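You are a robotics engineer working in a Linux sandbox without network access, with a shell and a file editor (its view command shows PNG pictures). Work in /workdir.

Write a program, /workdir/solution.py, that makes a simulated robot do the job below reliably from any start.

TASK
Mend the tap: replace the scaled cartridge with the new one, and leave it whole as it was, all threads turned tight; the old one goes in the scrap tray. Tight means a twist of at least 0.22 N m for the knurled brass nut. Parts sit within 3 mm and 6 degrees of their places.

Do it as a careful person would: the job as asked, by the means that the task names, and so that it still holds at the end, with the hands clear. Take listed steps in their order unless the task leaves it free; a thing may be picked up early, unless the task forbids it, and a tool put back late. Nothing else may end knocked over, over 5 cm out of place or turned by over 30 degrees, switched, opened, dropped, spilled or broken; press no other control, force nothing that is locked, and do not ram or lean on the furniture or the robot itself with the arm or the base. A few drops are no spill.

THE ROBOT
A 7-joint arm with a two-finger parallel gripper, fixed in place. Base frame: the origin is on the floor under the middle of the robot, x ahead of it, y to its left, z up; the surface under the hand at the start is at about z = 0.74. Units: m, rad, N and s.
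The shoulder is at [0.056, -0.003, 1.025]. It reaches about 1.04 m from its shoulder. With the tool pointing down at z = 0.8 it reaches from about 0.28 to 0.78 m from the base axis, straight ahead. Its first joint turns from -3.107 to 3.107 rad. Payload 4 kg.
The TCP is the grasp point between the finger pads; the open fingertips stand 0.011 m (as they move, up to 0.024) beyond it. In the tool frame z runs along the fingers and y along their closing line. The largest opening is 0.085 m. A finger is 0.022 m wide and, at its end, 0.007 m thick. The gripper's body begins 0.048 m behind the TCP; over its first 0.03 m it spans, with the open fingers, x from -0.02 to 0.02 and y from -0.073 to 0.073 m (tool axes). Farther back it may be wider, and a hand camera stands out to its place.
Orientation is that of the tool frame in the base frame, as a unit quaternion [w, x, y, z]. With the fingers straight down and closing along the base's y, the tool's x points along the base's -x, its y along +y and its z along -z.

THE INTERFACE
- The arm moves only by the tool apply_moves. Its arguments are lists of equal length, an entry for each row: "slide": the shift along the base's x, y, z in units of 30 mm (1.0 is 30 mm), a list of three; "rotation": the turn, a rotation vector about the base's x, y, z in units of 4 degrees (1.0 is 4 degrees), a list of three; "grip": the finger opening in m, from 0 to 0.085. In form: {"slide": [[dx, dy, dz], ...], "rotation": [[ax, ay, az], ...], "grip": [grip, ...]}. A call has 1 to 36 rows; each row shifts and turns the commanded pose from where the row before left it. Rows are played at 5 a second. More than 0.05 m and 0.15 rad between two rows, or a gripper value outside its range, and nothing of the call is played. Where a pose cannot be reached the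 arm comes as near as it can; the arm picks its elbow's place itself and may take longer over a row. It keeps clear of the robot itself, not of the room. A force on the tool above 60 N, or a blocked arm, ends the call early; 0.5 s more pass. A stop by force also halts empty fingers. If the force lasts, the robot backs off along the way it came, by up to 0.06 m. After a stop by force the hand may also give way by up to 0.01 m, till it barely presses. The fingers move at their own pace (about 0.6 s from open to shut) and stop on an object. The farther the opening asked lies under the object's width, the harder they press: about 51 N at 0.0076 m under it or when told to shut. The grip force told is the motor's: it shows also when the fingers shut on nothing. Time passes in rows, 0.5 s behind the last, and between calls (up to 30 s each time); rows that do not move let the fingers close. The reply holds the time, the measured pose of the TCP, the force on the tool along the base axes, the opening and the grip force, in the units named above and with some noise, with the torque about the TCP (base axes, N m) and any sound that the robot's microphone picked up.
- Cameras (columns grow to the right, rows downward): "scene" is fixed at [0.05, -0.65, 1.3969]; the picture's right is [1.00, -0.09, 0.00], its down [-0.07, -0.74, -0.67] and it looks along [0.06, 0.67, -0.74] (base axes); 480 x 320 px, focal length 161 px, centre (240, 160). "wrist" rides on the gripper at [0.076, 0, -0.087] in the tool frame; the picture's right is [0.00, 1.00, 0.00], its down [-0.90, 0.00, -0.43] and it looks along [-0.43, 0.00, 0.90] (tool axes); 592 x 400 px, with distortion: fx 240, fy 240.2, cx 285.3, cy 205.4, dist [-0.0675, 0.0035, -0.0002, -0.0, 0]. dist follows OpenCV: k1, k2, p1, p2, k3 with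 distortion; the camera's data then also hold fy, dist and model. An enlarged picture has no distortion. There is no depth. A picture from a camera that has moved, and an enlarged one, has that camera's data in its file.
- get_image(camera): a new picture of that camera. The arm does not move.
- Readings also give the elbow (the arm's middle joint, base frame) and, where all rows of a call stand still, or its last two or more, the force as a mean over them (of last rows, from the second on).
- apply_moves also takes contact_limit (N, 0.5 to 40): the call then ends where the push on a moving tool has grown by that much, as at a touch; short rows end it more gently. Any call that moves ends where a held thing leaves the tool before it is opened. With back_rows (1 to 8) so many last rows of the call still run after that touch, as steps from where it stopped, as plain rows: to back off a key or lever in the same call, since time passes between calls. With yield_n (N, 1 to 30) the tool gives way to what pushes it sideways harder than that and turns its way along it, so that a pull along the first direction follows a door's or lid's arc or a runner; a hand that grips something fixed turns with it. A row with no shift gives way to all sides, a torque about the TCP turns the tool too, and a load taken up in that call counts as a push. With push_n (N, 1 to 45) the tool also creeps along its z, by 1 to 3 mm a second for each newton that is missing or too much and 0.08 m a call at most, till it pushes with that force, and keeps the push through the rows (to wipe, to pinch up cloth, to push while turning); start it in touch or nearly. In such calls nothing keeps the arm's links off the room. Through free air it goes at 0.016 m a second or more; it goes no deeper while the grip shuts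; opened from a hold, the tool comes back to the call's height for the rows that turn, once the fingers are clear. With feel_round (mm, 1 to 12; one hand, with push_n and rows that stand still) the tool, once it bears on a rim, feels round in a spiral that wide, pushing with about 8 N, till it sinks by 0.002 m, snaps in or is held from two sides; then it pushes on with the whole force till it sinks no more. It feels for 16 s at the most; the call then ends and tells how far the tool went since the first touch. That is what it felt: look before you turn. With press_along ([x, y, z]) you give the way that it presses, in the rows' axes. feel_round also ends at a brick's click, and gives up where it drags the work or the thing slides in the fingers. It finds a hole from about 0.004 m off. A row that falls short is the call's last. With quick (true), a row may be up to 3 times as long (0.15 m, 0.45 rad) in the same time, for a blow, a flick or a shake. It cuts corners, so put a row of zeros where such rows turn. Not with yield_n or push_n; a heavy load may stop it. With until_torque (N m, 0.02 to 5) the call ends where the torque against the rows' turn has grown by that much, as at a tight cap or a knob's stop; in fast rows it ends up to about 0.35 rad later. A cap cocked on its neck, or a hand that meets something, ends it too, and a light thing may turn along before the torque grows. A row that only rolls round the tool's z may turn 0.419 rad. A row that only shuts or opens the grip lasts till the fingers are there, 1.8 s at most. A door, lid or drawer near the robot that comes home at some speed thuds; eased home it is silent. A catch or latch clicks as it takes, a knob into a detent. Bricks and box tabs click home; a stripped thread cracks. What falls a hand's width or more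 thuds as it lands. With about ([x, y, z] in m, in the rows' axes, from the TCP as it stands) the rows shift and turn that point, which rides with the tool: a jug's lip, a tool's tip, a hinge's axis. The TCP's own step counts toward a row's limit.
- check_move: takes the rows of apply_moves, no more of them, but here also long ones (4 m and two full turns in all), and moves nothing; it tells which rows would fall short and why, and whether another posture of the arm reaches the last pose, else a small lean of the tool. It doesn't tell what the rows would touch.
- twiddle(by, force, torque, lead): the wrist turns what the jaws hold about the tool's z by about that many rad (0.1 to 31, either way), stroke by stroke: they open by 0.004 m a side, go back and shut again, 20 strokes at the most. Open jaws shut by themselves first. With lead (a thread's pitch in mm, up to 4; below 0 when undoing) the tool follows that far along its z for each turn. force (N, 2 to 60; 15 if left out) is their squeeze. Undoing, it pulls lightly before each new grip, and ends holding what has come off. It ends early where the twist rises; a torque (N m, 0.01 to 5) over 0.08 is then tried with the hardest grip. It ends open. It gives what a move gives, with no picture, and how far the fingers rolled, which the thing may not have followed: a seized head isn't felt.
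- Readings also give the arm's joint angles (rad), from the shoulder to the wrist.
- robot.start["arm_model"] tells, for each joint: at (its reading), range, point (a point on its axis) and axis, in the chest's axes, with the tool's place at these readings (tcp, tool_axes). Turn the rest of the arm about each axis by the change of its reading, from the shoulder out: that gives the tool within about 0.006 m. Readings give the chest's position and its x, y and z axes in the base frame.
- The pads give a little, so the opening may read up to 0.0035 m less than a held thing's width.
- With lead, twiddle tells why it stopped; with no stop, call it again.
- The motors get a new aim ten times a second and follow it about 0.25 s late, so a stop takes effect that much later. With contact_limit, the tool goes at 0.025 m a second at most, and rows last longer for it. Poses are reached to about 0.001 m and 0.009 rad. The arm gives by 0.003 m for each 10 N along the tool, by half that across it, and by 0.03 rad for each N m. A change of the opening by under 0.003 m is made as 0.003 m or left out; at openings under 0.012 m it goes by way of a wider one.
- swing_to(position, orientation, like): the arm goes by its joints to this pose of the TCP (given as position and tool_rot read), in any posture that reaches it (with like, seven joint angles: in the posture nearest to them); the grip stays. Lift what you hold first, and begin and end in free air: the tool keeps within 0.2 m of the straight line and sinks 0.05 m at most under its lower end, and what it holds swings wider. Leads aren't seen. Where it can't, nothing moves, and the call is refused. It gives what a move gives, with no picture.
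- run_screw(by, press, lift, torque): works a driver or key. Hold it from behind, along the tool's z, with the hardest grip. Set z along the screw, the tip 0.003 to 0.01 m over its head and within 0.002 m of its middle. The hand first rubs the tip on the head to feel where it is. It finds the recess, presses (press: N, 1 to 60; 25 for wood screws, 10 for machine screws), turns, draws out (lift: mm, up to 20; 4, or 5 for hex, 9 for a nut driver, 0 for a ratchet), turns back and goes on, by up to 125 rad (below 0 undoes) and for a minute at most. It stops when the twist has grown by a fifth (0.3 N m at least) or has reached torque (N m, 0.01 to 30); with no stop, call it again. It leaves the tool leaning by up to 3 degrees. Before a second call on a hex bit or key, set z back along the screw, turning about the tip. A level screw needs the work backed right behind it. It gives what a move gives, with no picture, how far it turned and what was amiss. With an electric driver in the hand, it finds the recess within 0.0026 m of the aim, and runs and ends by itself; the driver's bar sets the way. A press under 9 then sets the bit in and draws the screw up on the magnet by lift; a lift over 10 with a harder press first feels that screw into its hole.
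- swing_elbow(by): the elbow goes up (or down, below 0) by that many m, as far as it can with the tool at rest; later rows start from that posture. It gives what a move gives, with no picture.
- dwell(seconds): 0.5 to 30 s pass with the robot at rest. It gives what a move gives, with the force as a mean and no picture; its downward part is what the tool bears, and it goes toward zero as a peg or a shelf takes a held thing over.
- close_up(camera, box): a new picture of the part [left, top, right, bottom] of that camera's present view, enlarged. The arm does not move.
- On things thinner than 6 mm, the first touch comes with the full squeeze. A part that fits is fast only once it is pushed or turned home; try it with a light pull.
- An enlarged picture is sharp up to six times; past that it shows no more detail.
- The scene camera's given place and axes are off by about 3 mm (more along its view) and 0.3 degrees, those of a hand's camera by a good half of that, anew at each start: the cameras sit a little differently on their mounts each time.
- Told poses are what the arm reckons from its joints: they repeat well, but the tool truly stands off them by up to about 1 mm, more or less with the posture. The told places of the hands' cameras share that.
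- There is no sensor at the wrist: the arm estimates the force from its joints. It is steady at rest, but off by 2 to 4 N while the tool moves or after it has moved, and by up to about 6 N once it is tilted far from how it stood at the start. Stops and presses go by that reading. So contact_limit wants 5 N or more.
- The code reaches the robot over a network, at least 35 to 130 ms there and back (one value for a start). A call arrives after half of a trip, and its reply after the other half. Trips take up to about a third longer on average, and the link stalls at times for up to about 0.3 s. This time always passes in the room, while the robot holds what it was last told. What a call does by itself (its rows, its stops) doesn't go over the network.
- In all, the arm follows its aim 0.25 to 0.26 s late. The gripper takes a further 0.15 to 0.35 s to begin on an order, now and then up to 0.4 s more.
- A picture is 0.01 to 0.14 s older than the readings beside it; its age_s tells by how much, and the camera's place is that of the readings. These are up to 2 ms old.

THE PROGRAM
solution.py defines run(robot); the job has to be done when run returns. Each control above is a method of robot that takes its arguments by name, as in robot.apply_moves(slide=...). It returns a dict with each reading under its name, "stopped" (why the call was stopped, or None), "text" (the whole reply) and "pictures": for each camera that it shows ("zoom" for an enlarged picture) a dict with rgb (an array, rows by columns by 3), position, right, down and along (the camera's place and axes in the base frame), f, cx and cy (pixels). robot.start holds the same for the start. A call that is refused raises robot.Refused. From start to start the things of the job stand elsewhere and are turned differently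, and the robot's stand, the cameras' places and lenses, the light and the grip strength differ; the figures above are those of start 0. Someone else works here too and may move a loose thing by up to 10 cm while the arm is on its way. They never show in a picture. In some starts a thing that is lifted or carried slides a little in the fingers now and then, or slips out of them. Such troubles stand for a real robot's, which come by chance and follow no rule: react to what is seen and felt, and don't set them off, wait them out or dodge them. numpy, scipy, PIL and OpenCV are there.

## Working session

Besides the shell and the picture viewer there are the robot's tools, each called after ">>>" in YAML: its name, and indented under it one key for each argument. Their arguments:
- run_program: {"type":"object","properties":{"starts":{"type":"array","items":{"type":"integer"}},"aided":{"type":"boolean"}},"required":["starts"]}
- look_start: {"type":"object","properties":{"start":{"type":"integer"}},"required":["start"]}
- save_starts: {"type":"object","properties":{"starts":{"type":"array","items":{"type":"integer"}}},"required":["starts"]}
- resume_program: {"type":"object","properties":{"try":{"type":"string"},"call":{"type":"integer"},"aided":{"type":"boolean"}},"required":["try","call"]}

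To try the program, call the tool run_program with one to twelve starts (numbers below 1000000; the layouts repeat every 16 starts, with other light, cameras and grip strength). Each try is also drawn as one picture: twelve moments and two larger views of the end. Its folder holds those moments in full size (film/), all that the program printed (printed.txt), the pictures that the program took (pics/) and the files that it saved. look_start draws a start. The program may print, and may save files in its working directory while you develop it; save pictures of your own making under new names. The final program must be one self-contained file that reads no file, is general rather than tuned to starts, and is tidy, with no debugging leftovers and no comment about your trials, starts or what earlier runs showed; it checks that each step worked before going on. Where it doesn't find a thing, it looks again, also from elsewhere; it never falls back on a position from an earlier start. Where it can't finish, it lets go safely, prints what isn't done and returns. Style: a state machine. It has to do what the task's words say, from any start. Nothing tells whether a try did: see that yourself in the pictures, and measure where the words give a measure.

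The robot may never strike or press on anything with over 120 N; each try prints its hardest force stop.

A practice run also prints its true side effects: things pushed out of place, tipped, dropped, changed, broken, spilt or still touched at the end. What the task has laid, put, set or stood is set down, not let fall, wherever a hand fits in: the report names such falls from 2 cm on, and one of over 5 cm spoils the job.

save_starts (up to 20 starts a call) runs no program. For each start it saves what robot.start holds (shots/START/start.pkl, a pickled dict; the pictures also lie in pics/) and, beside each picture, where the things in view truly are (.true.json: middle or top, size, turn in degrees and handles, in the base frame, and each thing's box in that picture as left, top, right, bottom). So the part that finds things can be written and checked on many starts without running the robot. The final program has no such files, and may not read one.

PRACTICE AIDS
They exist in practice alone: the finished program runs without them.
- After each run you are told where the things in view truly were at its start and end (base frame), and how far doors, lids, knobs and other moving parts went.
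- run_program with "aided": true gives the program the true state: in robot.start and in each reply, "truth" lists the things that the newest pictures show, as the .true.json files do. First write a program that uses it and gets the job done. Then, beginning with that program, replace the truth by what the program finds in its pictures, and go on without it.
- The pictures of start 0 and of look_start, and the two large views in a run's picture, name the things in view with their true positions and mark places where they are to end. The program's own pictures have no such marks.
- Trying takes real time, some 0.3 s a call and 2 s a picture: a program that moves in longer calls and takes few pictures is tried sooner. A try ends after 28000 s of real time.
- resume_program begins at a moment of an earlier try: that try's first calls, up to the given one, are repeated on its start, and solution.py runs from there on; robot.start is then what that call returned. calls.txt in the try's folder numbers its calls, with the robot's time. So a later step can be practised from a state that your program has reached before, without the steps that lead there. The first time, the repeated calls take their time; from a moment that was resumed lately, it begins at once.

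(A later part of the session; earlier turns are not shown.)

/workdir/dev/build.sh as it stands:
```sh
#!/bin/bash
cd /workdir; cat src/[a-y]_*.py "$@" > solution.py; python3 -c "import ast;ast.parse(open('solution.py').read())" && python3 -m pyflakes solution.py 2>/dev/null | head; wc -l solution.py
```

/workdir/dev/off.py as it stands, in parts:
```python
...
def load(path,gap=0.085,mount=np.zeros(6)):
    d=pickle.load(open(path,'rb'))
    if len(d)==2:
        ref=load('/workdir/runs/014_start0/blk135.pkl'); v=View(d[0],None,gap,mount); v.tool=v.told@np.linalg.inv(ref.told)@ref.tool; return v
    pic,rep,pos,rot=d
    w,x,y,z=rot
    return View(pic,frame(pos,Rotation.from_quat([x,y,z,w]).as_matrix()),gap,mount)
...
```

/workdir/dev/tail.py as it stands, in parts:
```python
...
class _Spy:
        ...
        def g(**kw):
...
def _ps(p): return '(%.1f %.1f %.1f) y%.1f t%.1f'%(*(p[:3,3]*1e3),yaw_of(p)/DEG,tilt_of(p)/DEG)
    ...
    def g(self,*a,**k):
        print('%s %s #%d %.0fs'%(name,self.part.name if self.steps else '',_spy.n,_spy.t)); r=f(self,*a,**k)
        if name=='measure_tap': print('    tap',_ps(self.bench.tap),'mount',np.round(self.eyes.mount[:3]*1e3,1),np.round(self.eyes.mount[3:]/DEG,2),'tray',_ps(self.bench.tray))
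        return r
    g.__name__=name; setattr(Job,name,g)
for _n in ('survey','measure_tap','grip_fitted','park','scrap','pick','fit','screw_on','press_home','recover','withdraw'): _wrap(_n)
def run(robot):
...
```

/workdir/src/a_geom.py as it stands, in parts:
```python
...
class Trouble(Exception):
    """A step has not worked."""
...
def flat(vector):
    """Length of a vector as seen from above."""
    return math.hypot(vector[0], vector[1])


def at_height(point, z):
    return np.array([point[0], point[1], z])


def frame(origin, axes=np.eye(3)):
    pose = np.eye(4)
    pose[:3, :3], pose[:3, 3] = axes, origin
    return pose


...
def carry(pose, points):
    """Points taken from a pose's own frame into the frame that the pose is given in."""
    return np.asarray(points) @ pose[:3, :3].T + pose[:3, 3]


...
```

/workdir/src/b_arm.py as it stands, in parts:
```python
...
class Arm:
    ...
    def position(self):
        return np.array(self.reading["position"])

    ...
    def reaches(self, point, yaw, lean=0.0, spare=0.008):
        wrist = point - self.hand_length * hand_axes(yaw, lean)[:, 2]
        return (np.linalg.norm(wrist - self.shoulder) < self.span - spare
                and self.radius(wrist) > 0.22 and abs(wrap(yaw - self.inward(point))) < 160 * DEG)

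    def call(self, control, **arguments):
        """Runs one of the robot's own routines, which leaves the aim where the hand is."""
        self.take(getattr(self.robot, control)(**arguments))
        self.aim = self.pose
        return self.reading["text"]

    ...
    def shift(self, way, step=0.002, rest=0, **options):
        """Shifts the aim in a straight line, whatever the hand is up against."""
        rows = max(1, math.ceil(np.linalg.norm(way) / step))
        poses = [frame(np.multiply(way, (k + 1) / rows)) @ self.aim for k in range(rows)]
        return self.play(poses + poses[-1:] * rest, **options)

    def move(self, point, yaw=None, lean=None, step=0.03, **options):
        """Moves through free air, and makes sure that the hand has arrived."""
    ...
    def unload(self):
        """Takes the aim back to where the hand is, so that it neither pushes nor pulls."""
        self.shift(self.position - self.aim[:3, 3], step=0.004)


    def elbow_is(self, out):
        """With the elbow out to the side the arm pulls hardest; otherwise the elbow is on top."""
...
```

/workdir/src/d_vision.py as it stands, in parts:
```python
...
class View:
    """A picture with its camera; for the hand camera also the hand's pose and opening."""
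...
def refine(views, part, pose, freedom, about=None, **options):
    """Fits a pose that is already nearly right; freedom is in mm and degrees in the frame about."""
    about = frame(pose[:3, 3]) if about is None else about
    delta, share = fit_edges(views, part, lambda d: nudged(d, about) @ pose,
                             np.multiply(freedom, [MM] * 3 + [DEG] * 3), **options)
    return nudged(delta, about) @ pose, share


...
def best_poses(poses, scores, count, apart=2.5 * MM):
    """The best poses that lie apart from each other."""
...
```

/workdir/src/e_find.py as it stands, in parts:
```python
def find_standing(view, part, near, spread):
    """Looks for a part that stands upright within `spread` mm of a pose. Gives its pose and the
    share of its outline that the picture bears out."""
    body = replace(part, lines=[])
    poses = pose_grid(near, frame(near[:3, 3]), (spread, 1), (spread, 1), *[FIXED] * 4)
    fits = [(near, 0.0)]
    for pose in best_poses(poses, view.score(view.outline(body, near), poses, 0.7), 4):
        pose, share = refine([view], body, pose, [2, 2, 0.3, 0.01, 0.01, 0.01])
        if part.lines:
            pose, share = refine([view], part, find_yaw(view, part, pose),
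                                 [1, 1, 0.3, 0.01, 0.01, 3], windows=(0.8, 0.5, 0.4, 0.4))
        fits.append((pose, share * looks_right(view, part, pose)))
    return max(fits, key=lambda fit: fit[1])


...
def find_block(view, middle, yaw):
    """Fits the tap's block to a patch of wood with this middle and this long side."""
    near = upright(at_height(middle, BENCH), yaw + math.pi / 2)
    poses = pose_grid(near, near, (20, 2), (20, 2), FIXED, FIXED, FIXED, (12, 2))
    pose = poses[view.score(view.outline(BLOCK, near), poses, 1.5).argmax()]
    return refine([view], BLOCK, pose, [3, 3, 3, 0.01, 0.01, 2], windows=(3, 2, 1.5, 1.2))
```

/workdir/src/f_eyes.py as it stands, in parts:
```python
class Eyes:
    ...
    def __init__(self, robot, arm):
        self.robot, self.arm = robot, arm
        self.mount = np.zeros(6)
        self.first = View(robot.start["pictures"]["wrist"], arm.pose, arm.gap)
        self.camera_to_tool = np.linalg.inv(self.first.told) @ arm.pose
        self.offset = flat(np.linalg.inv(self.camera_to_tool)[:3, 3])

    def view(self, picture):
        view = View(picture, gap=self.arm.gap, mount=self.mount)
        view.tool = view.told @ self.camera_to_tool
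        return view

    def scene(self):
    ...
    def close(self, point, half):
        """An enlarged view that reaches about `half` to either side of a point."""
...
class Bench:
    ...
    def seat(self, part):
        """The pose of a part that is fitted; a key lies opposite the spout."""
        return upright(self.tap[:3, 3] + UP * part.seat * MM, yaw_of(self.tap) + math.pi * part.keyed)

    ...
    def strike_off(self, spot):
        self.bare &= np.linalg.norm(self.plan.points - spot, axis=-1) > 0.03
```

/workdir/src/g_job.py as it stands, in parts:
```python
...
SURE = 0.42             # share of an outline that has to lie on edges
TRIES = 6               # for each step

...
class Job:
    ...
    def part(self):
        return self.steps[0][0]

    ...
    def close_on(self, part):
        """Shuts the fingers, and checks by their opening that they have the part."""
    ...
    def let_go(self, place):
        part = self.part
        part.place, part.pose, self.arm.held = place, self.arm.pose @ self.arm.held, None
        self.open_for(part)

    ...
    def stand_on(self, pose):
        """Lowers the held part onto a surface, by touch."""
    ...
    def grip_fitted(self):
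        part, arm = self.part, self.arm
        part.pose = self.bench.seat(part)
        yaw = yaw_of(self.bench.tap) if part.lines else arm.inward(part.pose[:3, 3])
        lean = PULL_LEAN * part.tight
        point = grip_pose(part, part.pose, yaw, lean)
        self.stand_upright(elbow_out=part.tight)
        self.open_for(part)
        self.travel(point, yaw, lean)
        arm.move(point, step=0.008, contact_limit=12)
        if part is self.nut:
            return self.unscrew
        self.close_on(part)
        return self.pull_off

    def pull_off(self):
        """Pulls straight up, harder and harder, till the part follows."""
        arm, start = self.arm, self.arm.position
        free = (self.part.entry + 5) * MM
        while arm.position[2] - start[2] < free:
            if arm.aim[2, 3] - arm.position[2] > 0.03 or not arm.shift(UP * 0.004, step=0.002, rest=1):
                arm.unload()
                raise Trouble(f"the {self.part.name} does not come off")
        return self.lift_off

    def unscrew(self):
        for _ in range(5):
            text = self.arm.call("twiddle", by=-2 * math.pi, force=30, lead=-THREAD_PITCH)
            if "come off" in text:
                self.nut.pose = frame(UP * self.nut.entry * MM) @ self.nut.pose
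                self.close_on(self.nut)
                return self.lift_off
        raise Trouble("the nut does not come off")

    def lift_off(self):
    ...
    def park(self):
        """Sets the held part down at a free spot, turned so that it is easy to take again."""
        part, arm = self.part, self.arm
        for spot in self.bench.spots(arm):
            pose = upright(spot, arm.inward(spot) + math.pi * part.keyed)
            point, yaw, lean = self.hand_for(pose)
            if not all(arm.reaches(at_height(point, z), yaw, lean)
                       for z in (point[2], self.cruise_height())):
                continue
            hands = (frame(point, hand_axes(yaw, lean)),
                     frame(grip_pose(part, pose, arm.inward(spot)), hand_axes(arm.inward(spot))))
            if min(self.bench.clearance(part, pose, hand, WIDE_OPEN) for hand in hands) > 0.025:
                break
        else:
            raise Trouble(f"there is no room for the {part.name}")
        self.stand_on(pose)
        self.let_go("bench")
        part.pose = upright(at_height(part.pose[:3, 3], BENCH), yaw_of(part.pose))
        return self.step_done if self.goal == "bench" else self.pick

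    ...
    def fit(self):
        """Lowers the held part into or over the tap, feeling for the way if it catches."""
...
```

```bash
cd /workdir && cat runs/017_start0/printed.txt | cut -c1-190 | head -90; ls runs/017_start0 | head -80; cat dev/base.py
```

```text
survey lever #0 0s
measure_tap lever #4 6s
    v01_stand_new (324.3 -443.7 740.5) y149.6 t0.0 0.87 T(323 -442 740) y149 t0
    tap (452.3 -452.8 740.0) y135.0 t0.0 mount [-2.4  3.5 -1.3] [-0.06  0.06  0.17] tray (271.1 -580.1 744.0) y45.0 t0.0
grip_fitted lever #19 28s
     #29 heard: pop Fz -3.3
    v02_held_lever (452.8 -454.0 894.2) y136.0 t2.1 d -1.2 -0.2 3.1 0.63 T(429 -429 897) y-225 t0
park lever #31 47s
    v03_held_lever (461.5 -283.5 773.9) y144.6 t0.5 d -0.2 -0.0 0.3 0.63 T(435 -263 777) y-216 t2
grip_fitted dome #40 62s
     #48 heard: pop Fz -3.4
    v04_held_dome (449.0 -450.7 898.8) y135.2 t5.9 d -1.9 -0.1 -3.5 0.67 T(452 -453 898) y-225 t0
park dome #50 79s
    v05_held_dome (572.1 -315.6 775.4) y152.6 t0.3 d 1.0 -0.1 -0.8 0.87 T(574 -316 770) y-207 t6
grip_fitted limit ring #58 94s
     #60 out of reach, approached as far as the arm can: row 1 Fz -0.7
    v06_held_limit (451.9 -453.5 898.1) y135.0 t0.2 d 0.2 -0.6 0.1 0.79 T(452 -453 898) y-225 t0
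park limit ring #68 112s
    v07_held_limit (221.3 -411.3 774.7) y115.4 t0.4 d 0.0 -0.0 -0.0 0.77 T(221 -411 774) y-244 t0
grip_fitted nut #76 126s
     #83 stopped: it turns too hard, or the strokes slip, at about 1.15 N m Fz -1.5
     #84 stopped: it turns too hard, or the strokes slip, at about 1.16 N m Fz -1.7
unscrew: the nut does not come off
recover nut #84 342s
grip_fitted nut #87 347s
     #91 stopped: it turns too hard, or the strokes slip, at about 1.23 N m Fz 1.2
     #92 stopped: it turns too hard, or the strokes slip, at about 1.24 N m Fz 0.1
     #93 stopped: it turns too hard, or the strokes slip, at about 1.17 N m Fz 0.8
     #94 stopped: it turns too hard, or the strokes slip, at about 1.19 N m Fz 1.6
     #95 stopped: it turns too hard, or the strokes slip, at about 1.16 N m Fz 1.4
unscrew: the nut does not come off
recover nut #95 530s
grip_fitted nut #98 534s
     #102 stopped: it turns too hard, or the strokes slip, at about 1.18 N m Fz -0.4
     #103 stopped: it turns too hard, or the strokes slip, at about 1.16 N m Fz -1.2
     #104 stopped: it turns too hard, or the strokes slip, at about 1.14 N m Fz 0.4
     #105 stopped: it turns too hard, or the strokes slip, at about 1.19 N m Fz 1.4
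     #106 stopped: it turns too hard, or the strokes slip, at about 1.15 N m Fz 0.7
unscrew: the nut does not come off
recover nut #106 717s
grip_fitted nut #109 721s
     #113 stopped: it turns too hard, or the strokes slip, at about 1.39 N m Fz 0.0
     #114 stopped: it turns too hard, or the strokes slip, at about 1.18 N m Fz 1.2
     #116 stopped: it turns too hard, or the strokes slip, at about 1.18 N m Fz -0.6
     #117 stopped: it turns too hard, or the strokes slip, at about 1.19 N m Fz -1.6
unscrew: the nut does not come off
recover nut #117 871s
grip_fitted nut #120 875s
     #124 stopped: it has come off its thread and is still held Fz -0.2
    v08_held_nut (453.0 -453.2 905.8) y135.0 t0.2 d -0.2 -0.6 -5.6 0.66 T(453 -452 906) y-213 t0
park nut #127 913s
    v09_held_nut (542.4 -202.8 775.0) y-23.3 t0.2 d 0.0 -0.0 -0.0 0.73 T(543 -202 775) y-11 t0
grip_fitted old cartridge #135 930s
    v10_held_old (449.4 -450.5 851.9) y-45.6 t7.1 d -3.9 -1.4 -2.1 0.79 T(454 -455 853) y-45 t0
scrap old cartridge #152 954s
    v11_held_old (265.4 -587.9 779.7) y-70.1 t6.2 d 3.1 0.3 2.4 0.69 T(264 -585 778) y-70 t7
     #164 out of reach, approached as far as the arm can: row 1 Fz 0.2
pick new cartridge #166 973s
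    v12_stand_new (324.5 -442.8 740.3) y149.6 t0.0 0.82 T(323 -442 740) y149 t0
    v13_held_new (325.3 -443.3 760.3) y149.5 t0.4 d -0.3 -0.9 1.0 0.87 T(324 -442 761) y149 t0
fit new cartridge #176 988s
    v14_held_new (452.2 -454.0 853.1) y-45.1 t0.5 d 0.6 0.1 -1.5 0.79 T(453 -455 852) y-45 t0
press_home new cartridge #199 1021s
    proud -0.8
pick nut #211 1038s
    v15_stand_nut (544.0 -201.7 740.2) y0.0 t0.0 0.80 T(544 -201 740) y-12 t0
    v16_held_nut (543.8 -201.0 760.4) y-0.0 t0.1 d 0.2 -0.6 0.5 0.76 T(544 -201 761) y-12 t0
fit nut #221 1051s
    v17_held_nut (452.6 -452.0 898.7) y-26.1 t0.4 d 0.1 0.0 -0.0 0.74 T(453 -452 899) y-38 t1
screw_on nut #228 1067s
     #233 stopped: the twist at the wrist rose to the torque asked for Fz -0.8
press_home nut #233 1182s
    proud -0.3
pick limit ring #239 1192s
    v18_stand_limit (221.5 -411.1 740.1) y-0.0 t0.0 0.77 T(222 -411 740) y-244 t0
    v19_held_limit (222.1 -411.8 760.3) y0.0 t0.2 d -0.1 -0.6 0.2 0.83 T(222 -411 760) y-244 t0
fit limit ring #249 1204s
    v20_held_limit (451.3 -452.9 896.9) y19.4 t0.2 d 0.0 -0.0 0.0 0.77 T(451 -453 897) y-224 t0
press_home limit ring #256 1218s
    proud -0.5
pick dome #262 1226s
    v21_stand_dome (575.2 -314.9 739.8) y-0.0 t0.0 0.75 T(576 -314 740) y-207 t0
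    v22_held_dome (574.2 -315.3 760.4) y-0.0 t0.1 d 0.2 -0.5 0.1 0.86 T(575 -315 761) y-207 t0
fit dome #272 1240s
    v23_held_dome (451.4 -453.5 898.3) y-17.7 t0.1 d -0.0 -0.1 0.0 0.84 T(452 -453 898) y-225 t0
     #279 the tool went since the first touch: [-0.0003, 0.0018, -0.0176] Fz 2.0
     #279 stopped in row 3: it sank and bears again, or is held from two sides; the commanded pose is now the measured one Fz 2.0
press_home dome #281 1263s
     #293 heard: snap Fz 32.0
     #294 stopped in row 6: the held thing left the tool; the commanded pose is now the measured one Fz 2.9
calls.txt
film
film.png
log.txt
pics
printed.txt
solution.py
v01_stand_new.pkl
v02_held_lever.pkl
v03_held_lever.pkl
v04_held_dome.pkl
v05_held_dome.pkl
v06_held_limit.pkl
v07_held_limit.pkl
v08_held_nut.pkl
v09_held_nut.pkl
v10_held_old.pkl
v11_held_old.pkl
v12_stand_new.pkl
v13_held_new.pkl
v14_held_new.pkl
v15_stand_nut.pkl
v16_held_nut.pkl
v17_held_nut.pkl
v18_stand_limit.pkl
v19_held_limit.pkl
v20_held_limit.pkl
v21_stand_dome.pkl
v22_held_dome.pkl
v23_held_dome.pkl
v24_stand_lever.pkl
v25_held_lever.pkl
v26_held_lever.pkl
import numpy as np, cv2, math, pickle
from scipy.spatial.transform import Rotation as Rot
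rad=math.radians
def R_of(r):
    w,x,y,z=r['tool_rot']; return Rot.from_quat([x,y,z,w]).as_matrix()
def Rz(a): return Rot.from_rotvec([0,0,a]).as_matrix()
def down(yaw,pitch=0.0):
    return Rz(yaw)@Rot.from_rotvec([0,-pitch,0]).as_matrix()@np.diag([-1.,1,-1])
def Z(z): return np.array([0,0,z])
def tip(g): return 0.011+0.057*(math.sqrt(1-(g/0.114-0.087)**2)-0.7525)
STD=('time_s','position','tool_rot','ft_force','moment','finger_gap','grasp_force','joint angles','elbow','chest position','chest axes','mean force','stops so far',"joints allow a turn about the tool's z of")
class Arm:
    def __init__(s,robot):
        s.r=robot; s.last=robot.start; s.grip=0.085 if s.last['grasp_force']<3 else 0.0; s.sync()
    def sync(s): s.cp=s.p; s.cR=s.R
    @property
    def p(s): return np.array(s.last['position'])
    @property
    def R(s): return R_of(s.last)
    def log(s,tag):
        r=s.last
        extra=[l[:110] for l in r['text'].split('\n') if l.split(':')[0] not in STD]
        tilt=np.degrees(s.R[:2,2])
        print(tag,'%.0fs'%r['time_s'],'p %.1f %.1f %.1f'%tuple(s.p*1e3),'e %.1f %.1f %.1f'%tuple((s.cp-s.p)*1e3),'yaw %.1f tl %.1f %.1f'%(np.degrees(s.yaw),*tilt),'F',*r['ft_force'],'M',*r['moment'],'g %.1f'%(r['finger_gap']*1e3),r['grasp_force'],*extra)
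    @property
    def yaw(s):
        y=s.R[:,1]; return math.atan2(-y[0],y[1])
    def go(s,p=None,R=None,grip=None,step=0.03,rstep=0.12,tag=None,hold=0,**kw):
        p=s.cp if p is None else np.array(p,float); R=s.cR if R is None else R
        if grip is not None: s.grip=grip
        d=p-s.cp; w=Rot.from_matrix(R@s.cR.T).as_rotvec()
        n=max(1,int(np.ceil(max(np.linalg.norm(d)/step,np.linalg.norm(w)/rstep))))
        rows=[(d/n,w/n)]*n+[(np.zeros(3),np.zeros(3))]*hold
        for i in range(0,len(rows),36):
            c=rows[i:i+36]
            s.last=s.r.apply_moves(slide=[list(a/0.03) for a,b in c],rotation=[list(b/math.radians(4)) for a,b in c],grip=[s.grip]*len(c),**kw)
            if s.last['stopped']: break
        s.cp,s.cR=p,R
        if s.last['stopped'] or 'push_n' in kw or 'yield_n' in kw:
            if 'on the row' in s.last['text'] and np.linalg.norm(d)>0:
                u=d/np.linalg.norm(d); s.cp=p+u*((s.p-p)@u)
            else: s.sync()
        if tag or (s.last['stopped'] and 'contact_limit' not in kw): s.log(tag or 'stop')
        return s.last
    def rel(s,d,**kw): return s.go(s.cp+np.array(d),**kw)
    def call(s,name,**kw):
        s.last=getattr(s.r,name)(**kw); s.sync(); s.log(name); return s.last
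    def pic(s,cam='wrist',box=None,name=None):
        r=s.r.get_image(camera=cam) if box is None else s.r.close_up(camera=cam,box=[int(b) for b in box])
        pic=r['pictures'][cam if box is None else 'zoom']
        if name:
            cv2.imwrite(name+'.png',pic['rgb'][:,:,::-1]); pickle.dump((pic,{k:v for k,v in r.items() if k!='pictures'},s.last['position'],s.last['tool_rot']),open(name+'.pkl','wb'))
        return pic
def project(pic,P):
    d=np.atleast_2d(P)-pic['position']; z=d@pic['along']; x=d@pic['right']/z; y=d@pic['down']/z
    if 'dist' in pic:
        k1,k2,p1,p2,k3=pic['dist']; r2=x*x+y*y; g=1+k1*r2+k2*r2**2+k3*r2**3
        x,y=x*g+2*p1*x*y+p2*(r2+2*x*x),y*g+p1*(r2+2*y*y)+2*p2*x*y
    return np.stack([pic['cx']+pic['f']*x,pic['cy']+pic.get('fy',pic['f'])*y],-1)
def zoom_at(a,P,half,name,cam='wrist',pic=None):
    pic=pic or a.pic(cam)
    u,v=project(pic,P)[0]
    return a.pic(cam,[u-half*1.48,v-half,u+half*1.48,v+half],name)
def tr(a,*names):
    r=a.r.get_image(camera='wrist')
    for t in r.get('truth',[]):
        if any(n in t['name'] for n in names): print('   T',t['name'],t['centre'],t['yaw'],t['tilt'],t['foot_top_z'])
```

```bash
cd /workdir && grep -h twiddle runs/017_start3/log.txt runs/017_start5/log.txt | cut -c1-330; grep -h twiddle runs/017_start1/log.txt | head -6 | cut -c1-330; sed -n 28,44p runs/017_start2/log.txt | cut -c1-260; cat runs/018_start1/printed.txt | cut -c1-200; python3 -c "
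import pickle
d=pickle.load(open('runs/014_start0/blk135.pkl','rb')); print(d[1].keys(), d[1].get('text'))"
```

```text
78 twiddle {'by': -6.283185307179586, 'force': 30, 'lead': -1.5} d 0.0 0.0 0.0 p 382.6 -452.9 856.9 F -0.1 -0.7 0.4 M 0.05 -0.07 -0.16 g 71.6 j3 -0.66 fingers rolled: -6.283 strokes: 3
79 twiddle {'by': -6.283185307179586, 'force': 30, 'lead': -1.5} d 0.0 0.0 0.0 p 382.0 -452.2 859.8 F 0.3 0.2 0.5 M -0.04 0.02 -0.05 g 71.6 j3 -0.62 fingers rolled: -6.283 strokes: 3
80 twiddle {'by': -6.283185307179586, 'force': 30, 'lead': -1.5} d 0.0 0.0 0.0 p 382.0 -452.6 861.8 F 0.6 -1.0 -0.2 M -0.01 0.07 -0.04 g 71.6 j3 -0.60 fingers rolled: -6.283 strokes: 3
81 twiddle {'by': -6.283185307179586, 'force': 30, 'lead': -1.5} d 0.0 0.0 0.0 p 382.1 -452.8 862.7 F -0.2 0.0 0.6 M -0.01 -0.04 -0.03 g 72.0 j3 0.20 fingers rolled: -3.787 strokes: 5 stopped: it turns too hard, or the strokes slip, at about 1.11 N m
82 twiddle {'by': -6.283185307179586, 'force': 30, 'lead': -1.5} d 0.0 0.0 0.0 p 382.0 -452.7 862.7 F 0.8 0.0 0.0 M -0.07 -0.09 -0.03 g 72.0 j3 0.13 fingers rolled: -0.279 strokes: 2 stopped: it turns too hard, or the strokes slip, at about 1.06 N m
89 twiddle {'by': -6.283185307179586, 'force': 30, 'lead': -1.5} d 0.0 0.0 0.0 p 381.5 -452.1 857.7 F -0.1 -0.5 -0.2 M 0.01 -0.05 -0.03 g 73.1 j3 0.23 fingers rolled: -6.283 strokes: 6
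90 twiddle {'by': -6.283185307179586, 'force': 30, 'lead': -1.5} d 0.0 0.0 0.0 p 380.7 -451.9 857.9 F -0.5 -0.3 -0.4 M -0.03 -0.11 -0.02 g 73.1 j3 0.14 fingers rolled: -0.349 strokes: 2 stopped: it turns too hard, or the strokes slip, at about 1.10 N m
91 twiddle {'by': -6.283185307179586, 'force': 30, 'lead': -1.5} d 0.0 0.0 0.0 p 380.9 -452.4 858.0 F -0.1 -0.9 0.5 M 0.12 0.1 0.04 g 72.7 j3 0.05 fingers rolled: -0.384 strokes: 2 stopped: it turns too hard, or the strokes slip, at about 1.10 N m
92 twiddle {'by': -6.283185307179586, 'force': 30, 'lead': -1.5} d 0.0 0.0 0.0 p 382.7 -453.5 859.8 F -1.0 -1.0 0.6 M 0.11 -0.11 -0.12 g 72.4 j3 0.18 fingers rolled: -4.782 strokes: 7
93 twiddle {'by': -6.283185307179586, 'force': 30, 'lead': -1.5} d 0.0 0.0 0.0 p 382.0 -452.8 860.8 F 0.2 -1.0 1.2 M 0.15 0.08 -0.04 g 71.6 j3 0.21 fingers rolled: -3.63 strokes: 6 stopped: it turns too hard, or the strokes slip, at about 1.09 N m
100 twiddle {'by': -6.283185307179586, 'force': 30, 'lead': -1.5} d 0.0 0.0 0.0 p 382.1 -452.9 856.0 F -0.5 0.5 1.1 M -0.03 -0.09 -0.04 g 72.0 j3 0.16 fingers rolled: -0.279 strokes: 2 stopped: it turns too hard, or the strokes slip, at about 1.25 N m
101 twiddle {'by': -6.283185307179586, 'force': 30, 'lead': -1.5} d 0.0 0.0 0.0 p 380.5 -452.1 856.7 F 0.2 -1.8 0.2 M 0.23 -0.05 -0.14 g 72.7 j3 0.15 fingers rolled: -1.1 strokes: 3 stopped: it turns too hard, or the strokes slip, at about 1.15 N m
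102 twiddle {'by': -6.283185307179586, 'force': 30, 'lead': -1.5} d 0.0 0.0 0.0 p 381.1 -451.9 856.7 F -0.2 0.3 -0.1 M -0.2 -0.22 0.05 g 72.7 j3 0.06 fingers rolled: -0.384 strokes: 2 stopped: it turns too hard, or the strokes slip, at about 1.10 N m
103 twiddle {'by': -6.283185307179586, 'force': 30, 'lead': -1.5} d 0.0 0.0 0.0 p 381.7 -452.5 858.5 F -0.2 -1.4 0.2 M 0.11 -0.04 -0.05 g 72.4 j3 0.07 fingers rolled: -6.283 strokes: 5
104 twiddle {'by': -6.283185307179586, 'force': 30, 'lead': -1.5} d 0.0 0.0 0.0 p 381.7 -452.6 858.6 F -0.5 -0.2 0.8 M 0.04 -0.05 -0.16 g 72.0 j3 0.05 fingers rolled: -0.105 strokes: 2 stopped: it turns too hard, or the strokes slip, at about 1.10 N m
111 twiddle {'by': -6.283185307179586, 'force': 30, 'lead': -1.5} d 0.0 0.0 0.0 p 380.1 -449.6 860.9 F 0.0 -1.4 0.0 M 0.21 -0.02 -0.17 g 47.9 j3 -0.62 fingers rolled: -5.428 strokes: 5 stopped: it has come off its thread and is still held
215 twiddle {'by': 6.283185307179586, 'force': 30, 'lead': 1.5, 'torque': 0.65} d 0.0 0.0 0.0 p 382.2 -453.0 859.9 F -1.0 1.1 1.2 M -0.25 -0.3 0.02 g 71.6 j3 0.84 fingers rolled: 6.283 strokes: 3
216 twiddle {'by': 6.283185307179586, 'force': 30, 'lead': 1.5, 'torque': 0.65} d 0.0 0.0 0.0 p 382.2 -453.2 858.9 F 0.2 -0.2 0.0 M -0.01 0.06 0.04 g 71.6 j3 0.89 fingers rolled: 6.283 strokes: 3
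217 twiddle {'by': 6.283185307179586, 'force': 30, 'lead': 1.5, 'torque': 0.65} d 0.0 0.0 0.0 p 382.1 -452.7 857.1 F -0.5 -0.1 -0.1 M -0.05 -0.13 -0.05 g 71.6 j3 0.91 fingers rolled: 6.283 strokes: 3
218 twiddle {'by': 6.283185307179586, 'force': 30, 'lead': 1.5, 'torque': 0.65} d 0.0 0.0 0.0 p 382.1 -452.8 857.1 F -0.8 0.0 0.4 M 0.06 -0.07 -0.09 g 71.6 j3 0.20 fingers rolled: 0.017 strokes: 2 stopped: the twist at the wrist rose to the torque asked for
80 twiddle {'by': -6.283185307179586, 'force': 30, 'lead': -1.5} d 0.0 0.0 0.0 p 452.6 -452.3 858.0 F -1.3 1.2 -0.5 M -0.1 -0.14 0.1 g 72.7 j3 -0.70 fingers rolled: -6.283 strokes: 3
81 twiddle {'by': -6.283185307179586, 'force': 30, 'lead': -1.5} d 0.0 0.0 0.0 p 453.0 -452.3 859.0 F -0.4 -0.5 0.1 M -0.04 -0.14 0.14 g 72.7 j3 -0.62 fingers rolled: -6.283 strokes: 3
82 twiddle {'by': -6.283185307179586, 'force': 30, 'lead': -1.5} d 0.0 0.0 0.0 p 452.7 -452.3 860.5 F 0.2 -0.1 0.9 M 0.15 -0.01 0.19 g 72.7 j3 -0.59 fingers rolled: -6.283 strokes: 3
83 twiddle {'by': -6.283185307179586, 'force': 30, 'lead': -1.5} d 0.0 0.0 0.0 p 452.4 -452.6 866.4 F -0.5 0.0 -0.7 M -0.05 -0.06 0.2 g 48.5 j3 -0.56 fingers rolled: -6.283 strokes: 3 stopped: it has come off its thread and is still held
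188 twiddle {'by': 6.283185307179586, 'force': 30, 'lead': 1.5, 'torque': 0.65} d 0.0 0.0 0.0 p 452.6 -452.6 859.8 F 0.2 0.1 0.0 M 0.0 0.01 0.21 g 71.5 j3 0.86 fingers rolled: 6.283 strokes: 3
189 twiddle {'by': 6.283185307179586, 'force': 30, 'lead': 1.5, 'torque': 0.65} d 0.0 0.0 0.0 p 453.3 -452.6 858.5 F -0.2 -0.3 1.4 M 0.1 -0.08 0.19 g 71.2 j3 0.85 fingers rolled: 6.283 strokes: 3
190 twiddle {'by': 6.283185307179586, 'force': 30, 'lead': 1.5, 'torque': 0.65} d 0.0 0.0 0.0 p 453.0 -452.8 857.4 F -1.5 -0.5 0.6 M -0.03 -0.18 0.09 g 71.2 j3 0.85 fingers rolled: 6.283 strokes: 3
191 twiddle {'by': 6.283185307179586, 'force': 30, 'lead': 1.5, 'torque': 0.65} d 0.0 0.0 0.0 p 453.3 -453.1 858.0 F -0.9 0.3 0.2 M -0.04 -0.09 0.05 g 71.2 j3 0.17 fingers rolled: 0.017 strokes: 2 stopped: the twist at the wrist rose to the torque asked for
80 twiddle {'by': -6.283185307179586, 'force': 30, 'lead': -1.5} d 0.0 0.0 0.0 p 558.2 -488.2 857.4 F -0.3 -0.3 -1.2 M 0.19 0.06 -0.11 g 73.3 j3 0.21 fingers rolled: -6.283 strokes: 4
81 twiddle {'by': -6.283185307179586, 'force': 30, 'lead': -1.5} d 0.0 0.0 0.0 p 558.4 -487.8 859.4 F -1.5 0.0 0.5 M 0.04 -0.17 0.05 g 73.3 j3 0.15 fingers rolled: -6.283 strokes: 4
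82 twiddle {'by': -6.283185307179586, 'force': 30, 'lead': -1.5} d 0.0 0.0 0.0 p 558.7 -487.8 861.6 F -1.4 0.2 -0.9 M 0.08 -0.17 -0.08 g 73.3 j3 0.15 fingers rolled: -6.283 strokes: 4
83 twiddle {'by': -6.283185307179586, 'force': 30, 'lead': -1.5} d 0.0 0.0 0.0 p 558.7 -488.0 862.4 F -1.4 -0.1 1.3 M 0.1 -0.1 -0.06 g 73.0 j3 0.14 fingers rolled: -3.089 strokes: 5 stopped: it turns too hard, or the strokes slip, at about 1.11 N m
84 twiddle {'by': -6.283185307179586, 'force': 30, 'lead': -1.5} d 0.0 0.0 0.0 p 558.8 -487.7 864.9 F -1.2 0.3 -0.4 M -0.03 -0.14 -0.1 g 73.0 j3 0.23 fingers rolled: -3.84 strokes: 7 stopped: it turns too hard, or the strokes slip, at about 1.09 N m
91 twiddle {'by': -6.283185307179586, 'force': 30, 'lead': -1.5} d 0.0 0.0 0.0 p 558.4 -488.2 858.1 F -1.3 -0.1 0.3 M 0.03 -0.1 -0.1 g 73.0 j3 0.12 fingers rolled: -6.283 strokes: 5
44 apply_moves  d 37.8 -33.4 0.0 p 510.4 -396.0 923.5 F -0.1 0.2 1.1 M -0.12 -0.23 0.09 g 72.8 j3 -1.24
45 swing_elbow {'by': 0.3} d 0.0 0.0 0.0 p 510.1 -396.3 923.9 F 0.6 0.5 0.7 M -0.03 -0.15 0.18 g 72.8 j3 -0.23 out of reach, approached as far as the arm can: row 1
46 apply_moves  d 0.0 0.0 0.0 p 510.1 -396.3 923.7 F 0.5 0.4 0.9 M -0.02 -0.17 0.18 g 72.8 j3 -0.23
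47 apply_moves  d -86.3 76.2 0.1 p 423.2 -319.7 924.0 F -0.8 0.8 0.2 M -0.15 -0.05 0.17 g 72.8 j3 -0.24
50 apply_moves  d -37.4 10.3 0.0 p 385.6 -310.0 923.8 F 0.9 0.2 0.9 M 0.05 0.15 0.03 g 72.8 j3 -0.23
52 apply_moves  d 52.5 31.8 0.0 p 438.7 -278.0 923.8 F -1.3 0.7 0.4 M -0.17 -0.25 0.16 g 72.8 j3 -0.26
55 apply_moves  d 77.0 -226.5 0.0 p 515.9 -505.4 923.3 F 0.1 0.3 0.8 M -0.16 0.01 0.09 g 72.8 j3 -0.15
57 apply_moves  d -33.0 368.4 0.0 p 482.6 -136.8 923.8 F -1.4 0.1 0.0 M -0.02 -0.2 0.04 g 72.8 j3 -0.34
59 apply_moves  d 100.4 -33.3 126.0 p 583.3 -170.2 1050.4 F 1.1 1.8 0.4 M -0.23 0.29 0.04 g 72.8 j3 -0.37
61 apply_moves  d -117.7 -212.4 -126.0 p 465.1 -381.5 924.0 F -0.5 0.0 0.1 M 0.15 0.0 0.15 g 72.8 j3 -0.20
63 apply_moves  d 16.8 -151.1 0.0 p 482.3 -532.6 923.0 F 0.9 0.8 -0.9 M -0.05 0.19 0.12 g 72.8 j3 -0.12
65 apply_moves  d -136.0 -79.7 0.0 p 345.2 -613.2 924.3 F 0.6 1.2 0.9 M -0.23 0.05 0.23 g 72.8 j3 -0.08
67 apply_moves  d 11.7 579.1 0.0 p 357.2 -32.2 923.5 F -1.5 -1.3 0.4 M 0.19 -0.14 0.14 g 72.8 j3 -0.59
69 apply_moves  d 37.3 45.0 0.0 p 395.2 12.5 924.1 F -0.5 2.0 -0.4 M -0.21 -0.09 -0.05 g 72.8 j3 -0.62
71 apply_moves  d 202.4 103.4 126.0 p 597.8 115.8 1049.7 F -0.1 0.5 0.9 M 0.0 -0.01 0.03 g 72.8 j3 -0.65
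73 apply_moves  d -165.2 -633.9 -126.0 p 431.8 -519.2 923.3 F 1.1 0.8 0.9 M -0.1 0.22 0.17 g 72.8 j3 -0.23
75 apply_moves  d 35.6 86.4 0.0 p 467.8 -432.9 923.7 F 0.4 0.7 0.9 M -0.11 0.17 0.09 g 72.8 j3 -0.25
start 302s p 558.7 -488.3 862.3 e 0.0 0.0 0.0 yaw 133.5 tl -0.5 -0.8 F -1.4 -0.1 1.3 M 0.1 -0.1 -0.06 g 73.0 0.0 fingers rolled: -3.089 strokes: 5 stopped: it turns too hard, or the strokes slip, at a
   T knurled brass nut [0.559, -0.488, 0.846] 24.0 0 [0.837, 0.855]
grip 304s p 558.7 -488.3 862.4 e 0.0 0.0 -0.1 yaw 133.5 tl -0.5 -0.8 F -1.3 -0.1 1.3 M 0.13 -0.1 -0.09 g 48.6 45.5
   T knurled brass nut [0.559, -0.488, 0.846] 24.0 0 [0.837, 0.855]
up 305s p 558.7 -488.3 862.5 e 0.0 0.0 1.8 yaw 133.5 tl -0.3 -0.7 F -1.2 -0.3 -0.8 M 0.14 -0.09 -0.08 g 48.6 45.9
up 306s p 558.9 -488.5 866.3 e -0.2 0.2 0.0 yaw 133.5 tl -0.5 -0.8 F -1.4 -0.3 -0.4 M 0.12 -0.11 -0.17 g 48.6 45.7
up 307s p 558.9 -488.6 868.2 e -0.2 0.3 0.1 yaw 133.5 tl -0.5 -0.8 F -1.0 -0.1 -0.2 M 0.08 -0.09 -0.19 g 48.6 45.9
up 308s p 559.0 -488.6 870.2 e -0.3 0.3 0.1 yaw 133.5 tl -0.5 -0.8 F -0.5 0.1 -1.0 M 0.11 -0.05 -0.2 g 48.6 46.0
up 309s p 559.0 -488.6 872.2 e -0.3 0.3 0.1 yaw 133.5 tl -0.5 -0.8 F -0.9 0.2 -0.9 M 0.07 -0.09 -0.17 g 48.6 45.6
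up 310s p 559.1 -488.7 874.3 e -0.4 0.4 0.0 yaw 133.5 tl -0.5 -0.8 F -0.6 0.5 -1.3 M -0.01 0.0 -0.19 g 48.6 45.8
   T knurled brass nut [0.559, -0.488, 0.858] 24.0 0 [0.848, 0.867]
dict_keys(['stopped', 'text', '2.01 times; it has an f, cx and cy of its own', 'truth']) 2.01 times; it has an f, cx and cy of its own
```

View /workdir/runs/017_start2/film.png

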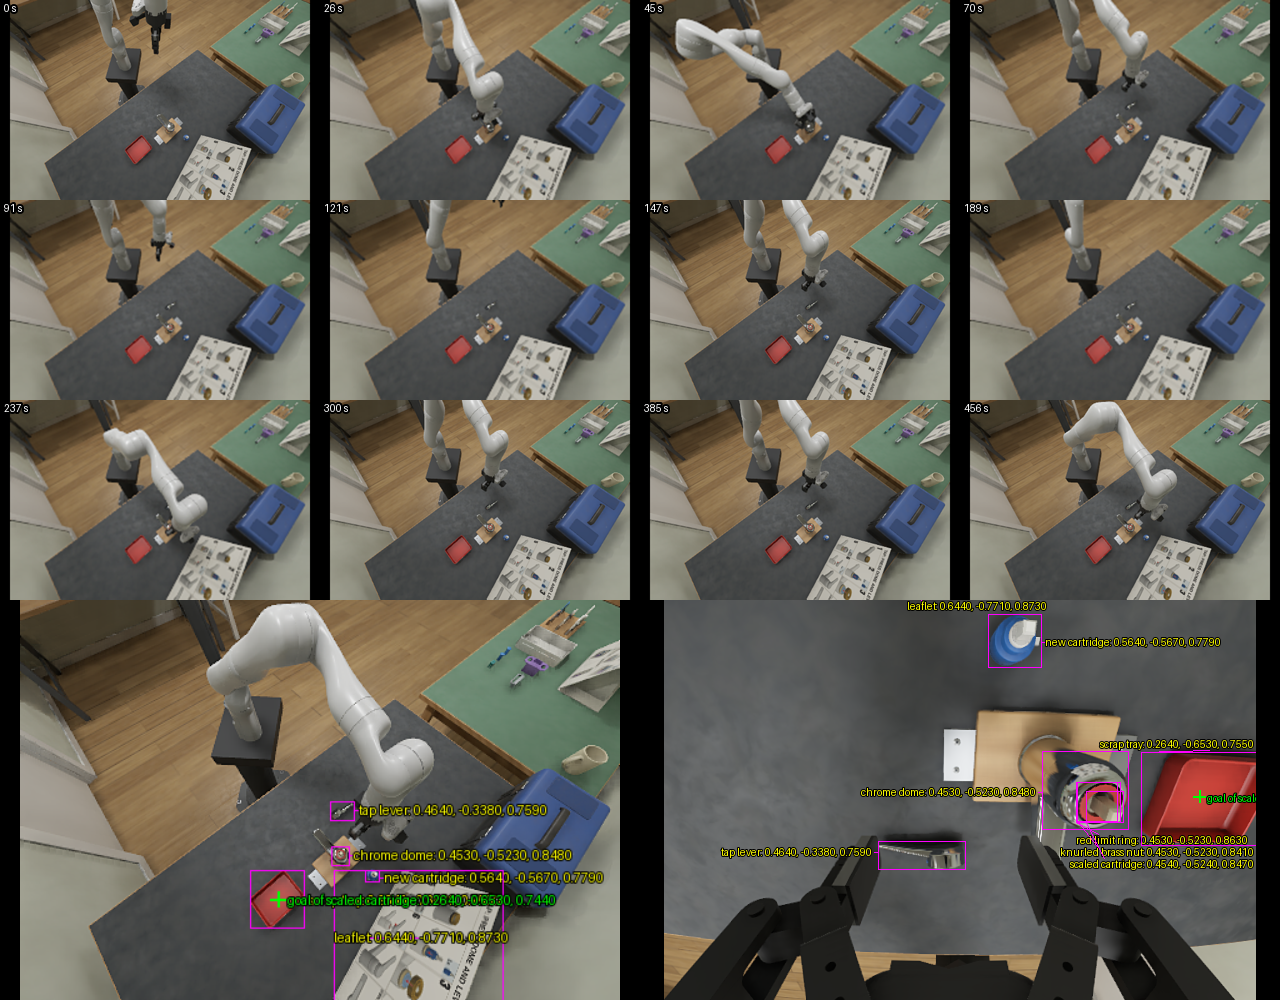

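```bash
cd /workdir && python3 - <<'EOF'
import re
def sub(path,a,b,n=1):
    s=open(path).read(); assert s.count(a)>=1,(path,a); open(path,'w').write(s.replace(a,b,n))
# eyes
sub('src/f_eyes.py','''        self.camera_to_tool = np.linalg.inv(self.first.told) @ arm.pose
        self.offset = flat(np.linalg.inv(self.camera_to_tool)[:3, 3])

    def view(self, picture):
        view = View(picture, gap=self.arm.gap, mount=self.mount)
        view.tool = view.told @ self.camera_to_tool
        return view
''','''        self.offset = flat(carry(np.linalg.inv(arm.pose), self.first.eye))

    def view(self, picture):
        return View(picture, self.arm.pose, self.arm.gap, self.mount)
''')
# reach
sub('src/b_arm.py','''        return (np.linalg.norm(wrist - self.shoulder) < self.span - spare
''','''        return (0.32 < np.linalg.norm(wrist - self.shoulder) < self.span - spare
''')
sub('src/b_arm.py','''step=0.004)


    def elbow_is''','''step=0.004)

    def elbow_is''')
# held fit
sub('src/e_find.py','''    fits = [(near, 0.0)]
    for pose in [near] + best_poses(poses, scores, 4, 1.5 * MM):
        pose, share = refine([view], part, pose, [1.5, 0.5, 1.5, 0.3, 2, 2 * bool(part.lines) + 0.01],
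                             about=pads, windows=(0.8, 0.6, 0.4, 0.3, 0.3))
        fits.append((pose, share))
    return max(fits, key=lambda fit: fit[1])
''','''    spin = 2 * bool(part.lines) + 0.01
    options = dict(about=pads, windows=(0.8, 0.6, 0.4, 0.3, 0.3))
    unmoved = refine([view], part, near, [0.7, 0.7, 0.5, 0.1, 0.2, spin], **options)
    moved = max((refine([view], part, pose, [1.5, 0.7, 1.5, 0.3, 2, spin], **options)
                 for pose in [near] + best_poses(poses, scores, 4, 1.5 * MM)), key=lambda fit: fit[1])
    return moved if moved[1] > unmoved[1] + 0.08 else unmoved
''')
# job
sub('src/g_job.py','''        if part is self.nut:
            return self.unscrew
        self.close_on(part)
        return self.pull_off
''','''        if part is self.nut:
            return self.centre_on_nut
        self.close_on(part)
        return self.pull_off

    def centre_on_nut(self):
        """Takes the tap's axis from the nut, seen from where the camera will see the held parts."""
        nut = self.nut
        view = self.eyes.close(nut.pose[:3, 3] + UP * nut.height / 2, 0.04)
        pose, share = refine([view], nut, nut.pose, [1.5, 1.5, 1, 0.01, 0.01, 0.01],
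                             windows=(2, 1.2, 0.8, 0.5, 0.4, 0.3))
        if share > SURE:
            self.bench.tap[:2, 3] = nut.pose[:2, 3] = pose[:2, 3]
            self.arm.move(at_height(pose[:3, 3], self.arm.aim[2, 3]))
        return self.unscrew
''')
sub('src/g_job.py','''        for _ in range(5):
            text = self.arm.call("twiddle", by=-2 * math.pi, force=30, lead=-THREAD_PITCH)
            if "come off" in text:
                self.nut.pose = frame(UP * self.nut.entry * MM) @ self.nut.pose
                self.close_on(self.nut)
                return self.lift_off
        raise Trouble("the nut does not come off")
''','''        """Undoes the nut; whenever the turning stops, a light pull tells whether it is free."""
        nut, arm, turned = self.nut, self.arm, 0.0
        for _ in range(8):
            gently = {"torque": 0.4} if turned > math.pi else {}
            text = arm.call("twiddle", by=-2 * math.pi, force=30, lead=-THREAD_PITCH, **gently)
            turned -= arm.reading["fingers rolled"]
            if "stopped" in text or turned > 7 * math.pi:
                nut.pose = frame(UP * nut.entry * MM) @ self.bench.seat(nut)
                self.close_on(nut)
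                start = arm.position
                arm.shift(UP * 0.005, rest=2)
                if arm.position[2] - start[2] > 3.5 * MM:
                    return self.lift_off
                arm.unload()
        raise Trouble("the nut does not come off")
''')
sub('src/g_job.py','''        self.stand_on(pose)
        self.let_go("bench")
''','''        self.bench.strike_off(spot)
        self.stand_on(pose)
        self.let_go("bench")
''')
sub('dev/tail.py',"('survey','measure_tap',","('survey','measure_tap','unscrew',")
sub('dev/tail.py',"        return r\n    g.__name__","        if name=='unscrew': print('    tap',_ps(self.bench.tap))\n        return r\n    g.__name__")
sub('src/g_job.py','TRIES = 6 ','TRIES = 3 ')
EOF
dev/build.sh dev/tail.py
```

```text
1339 solution.py
```

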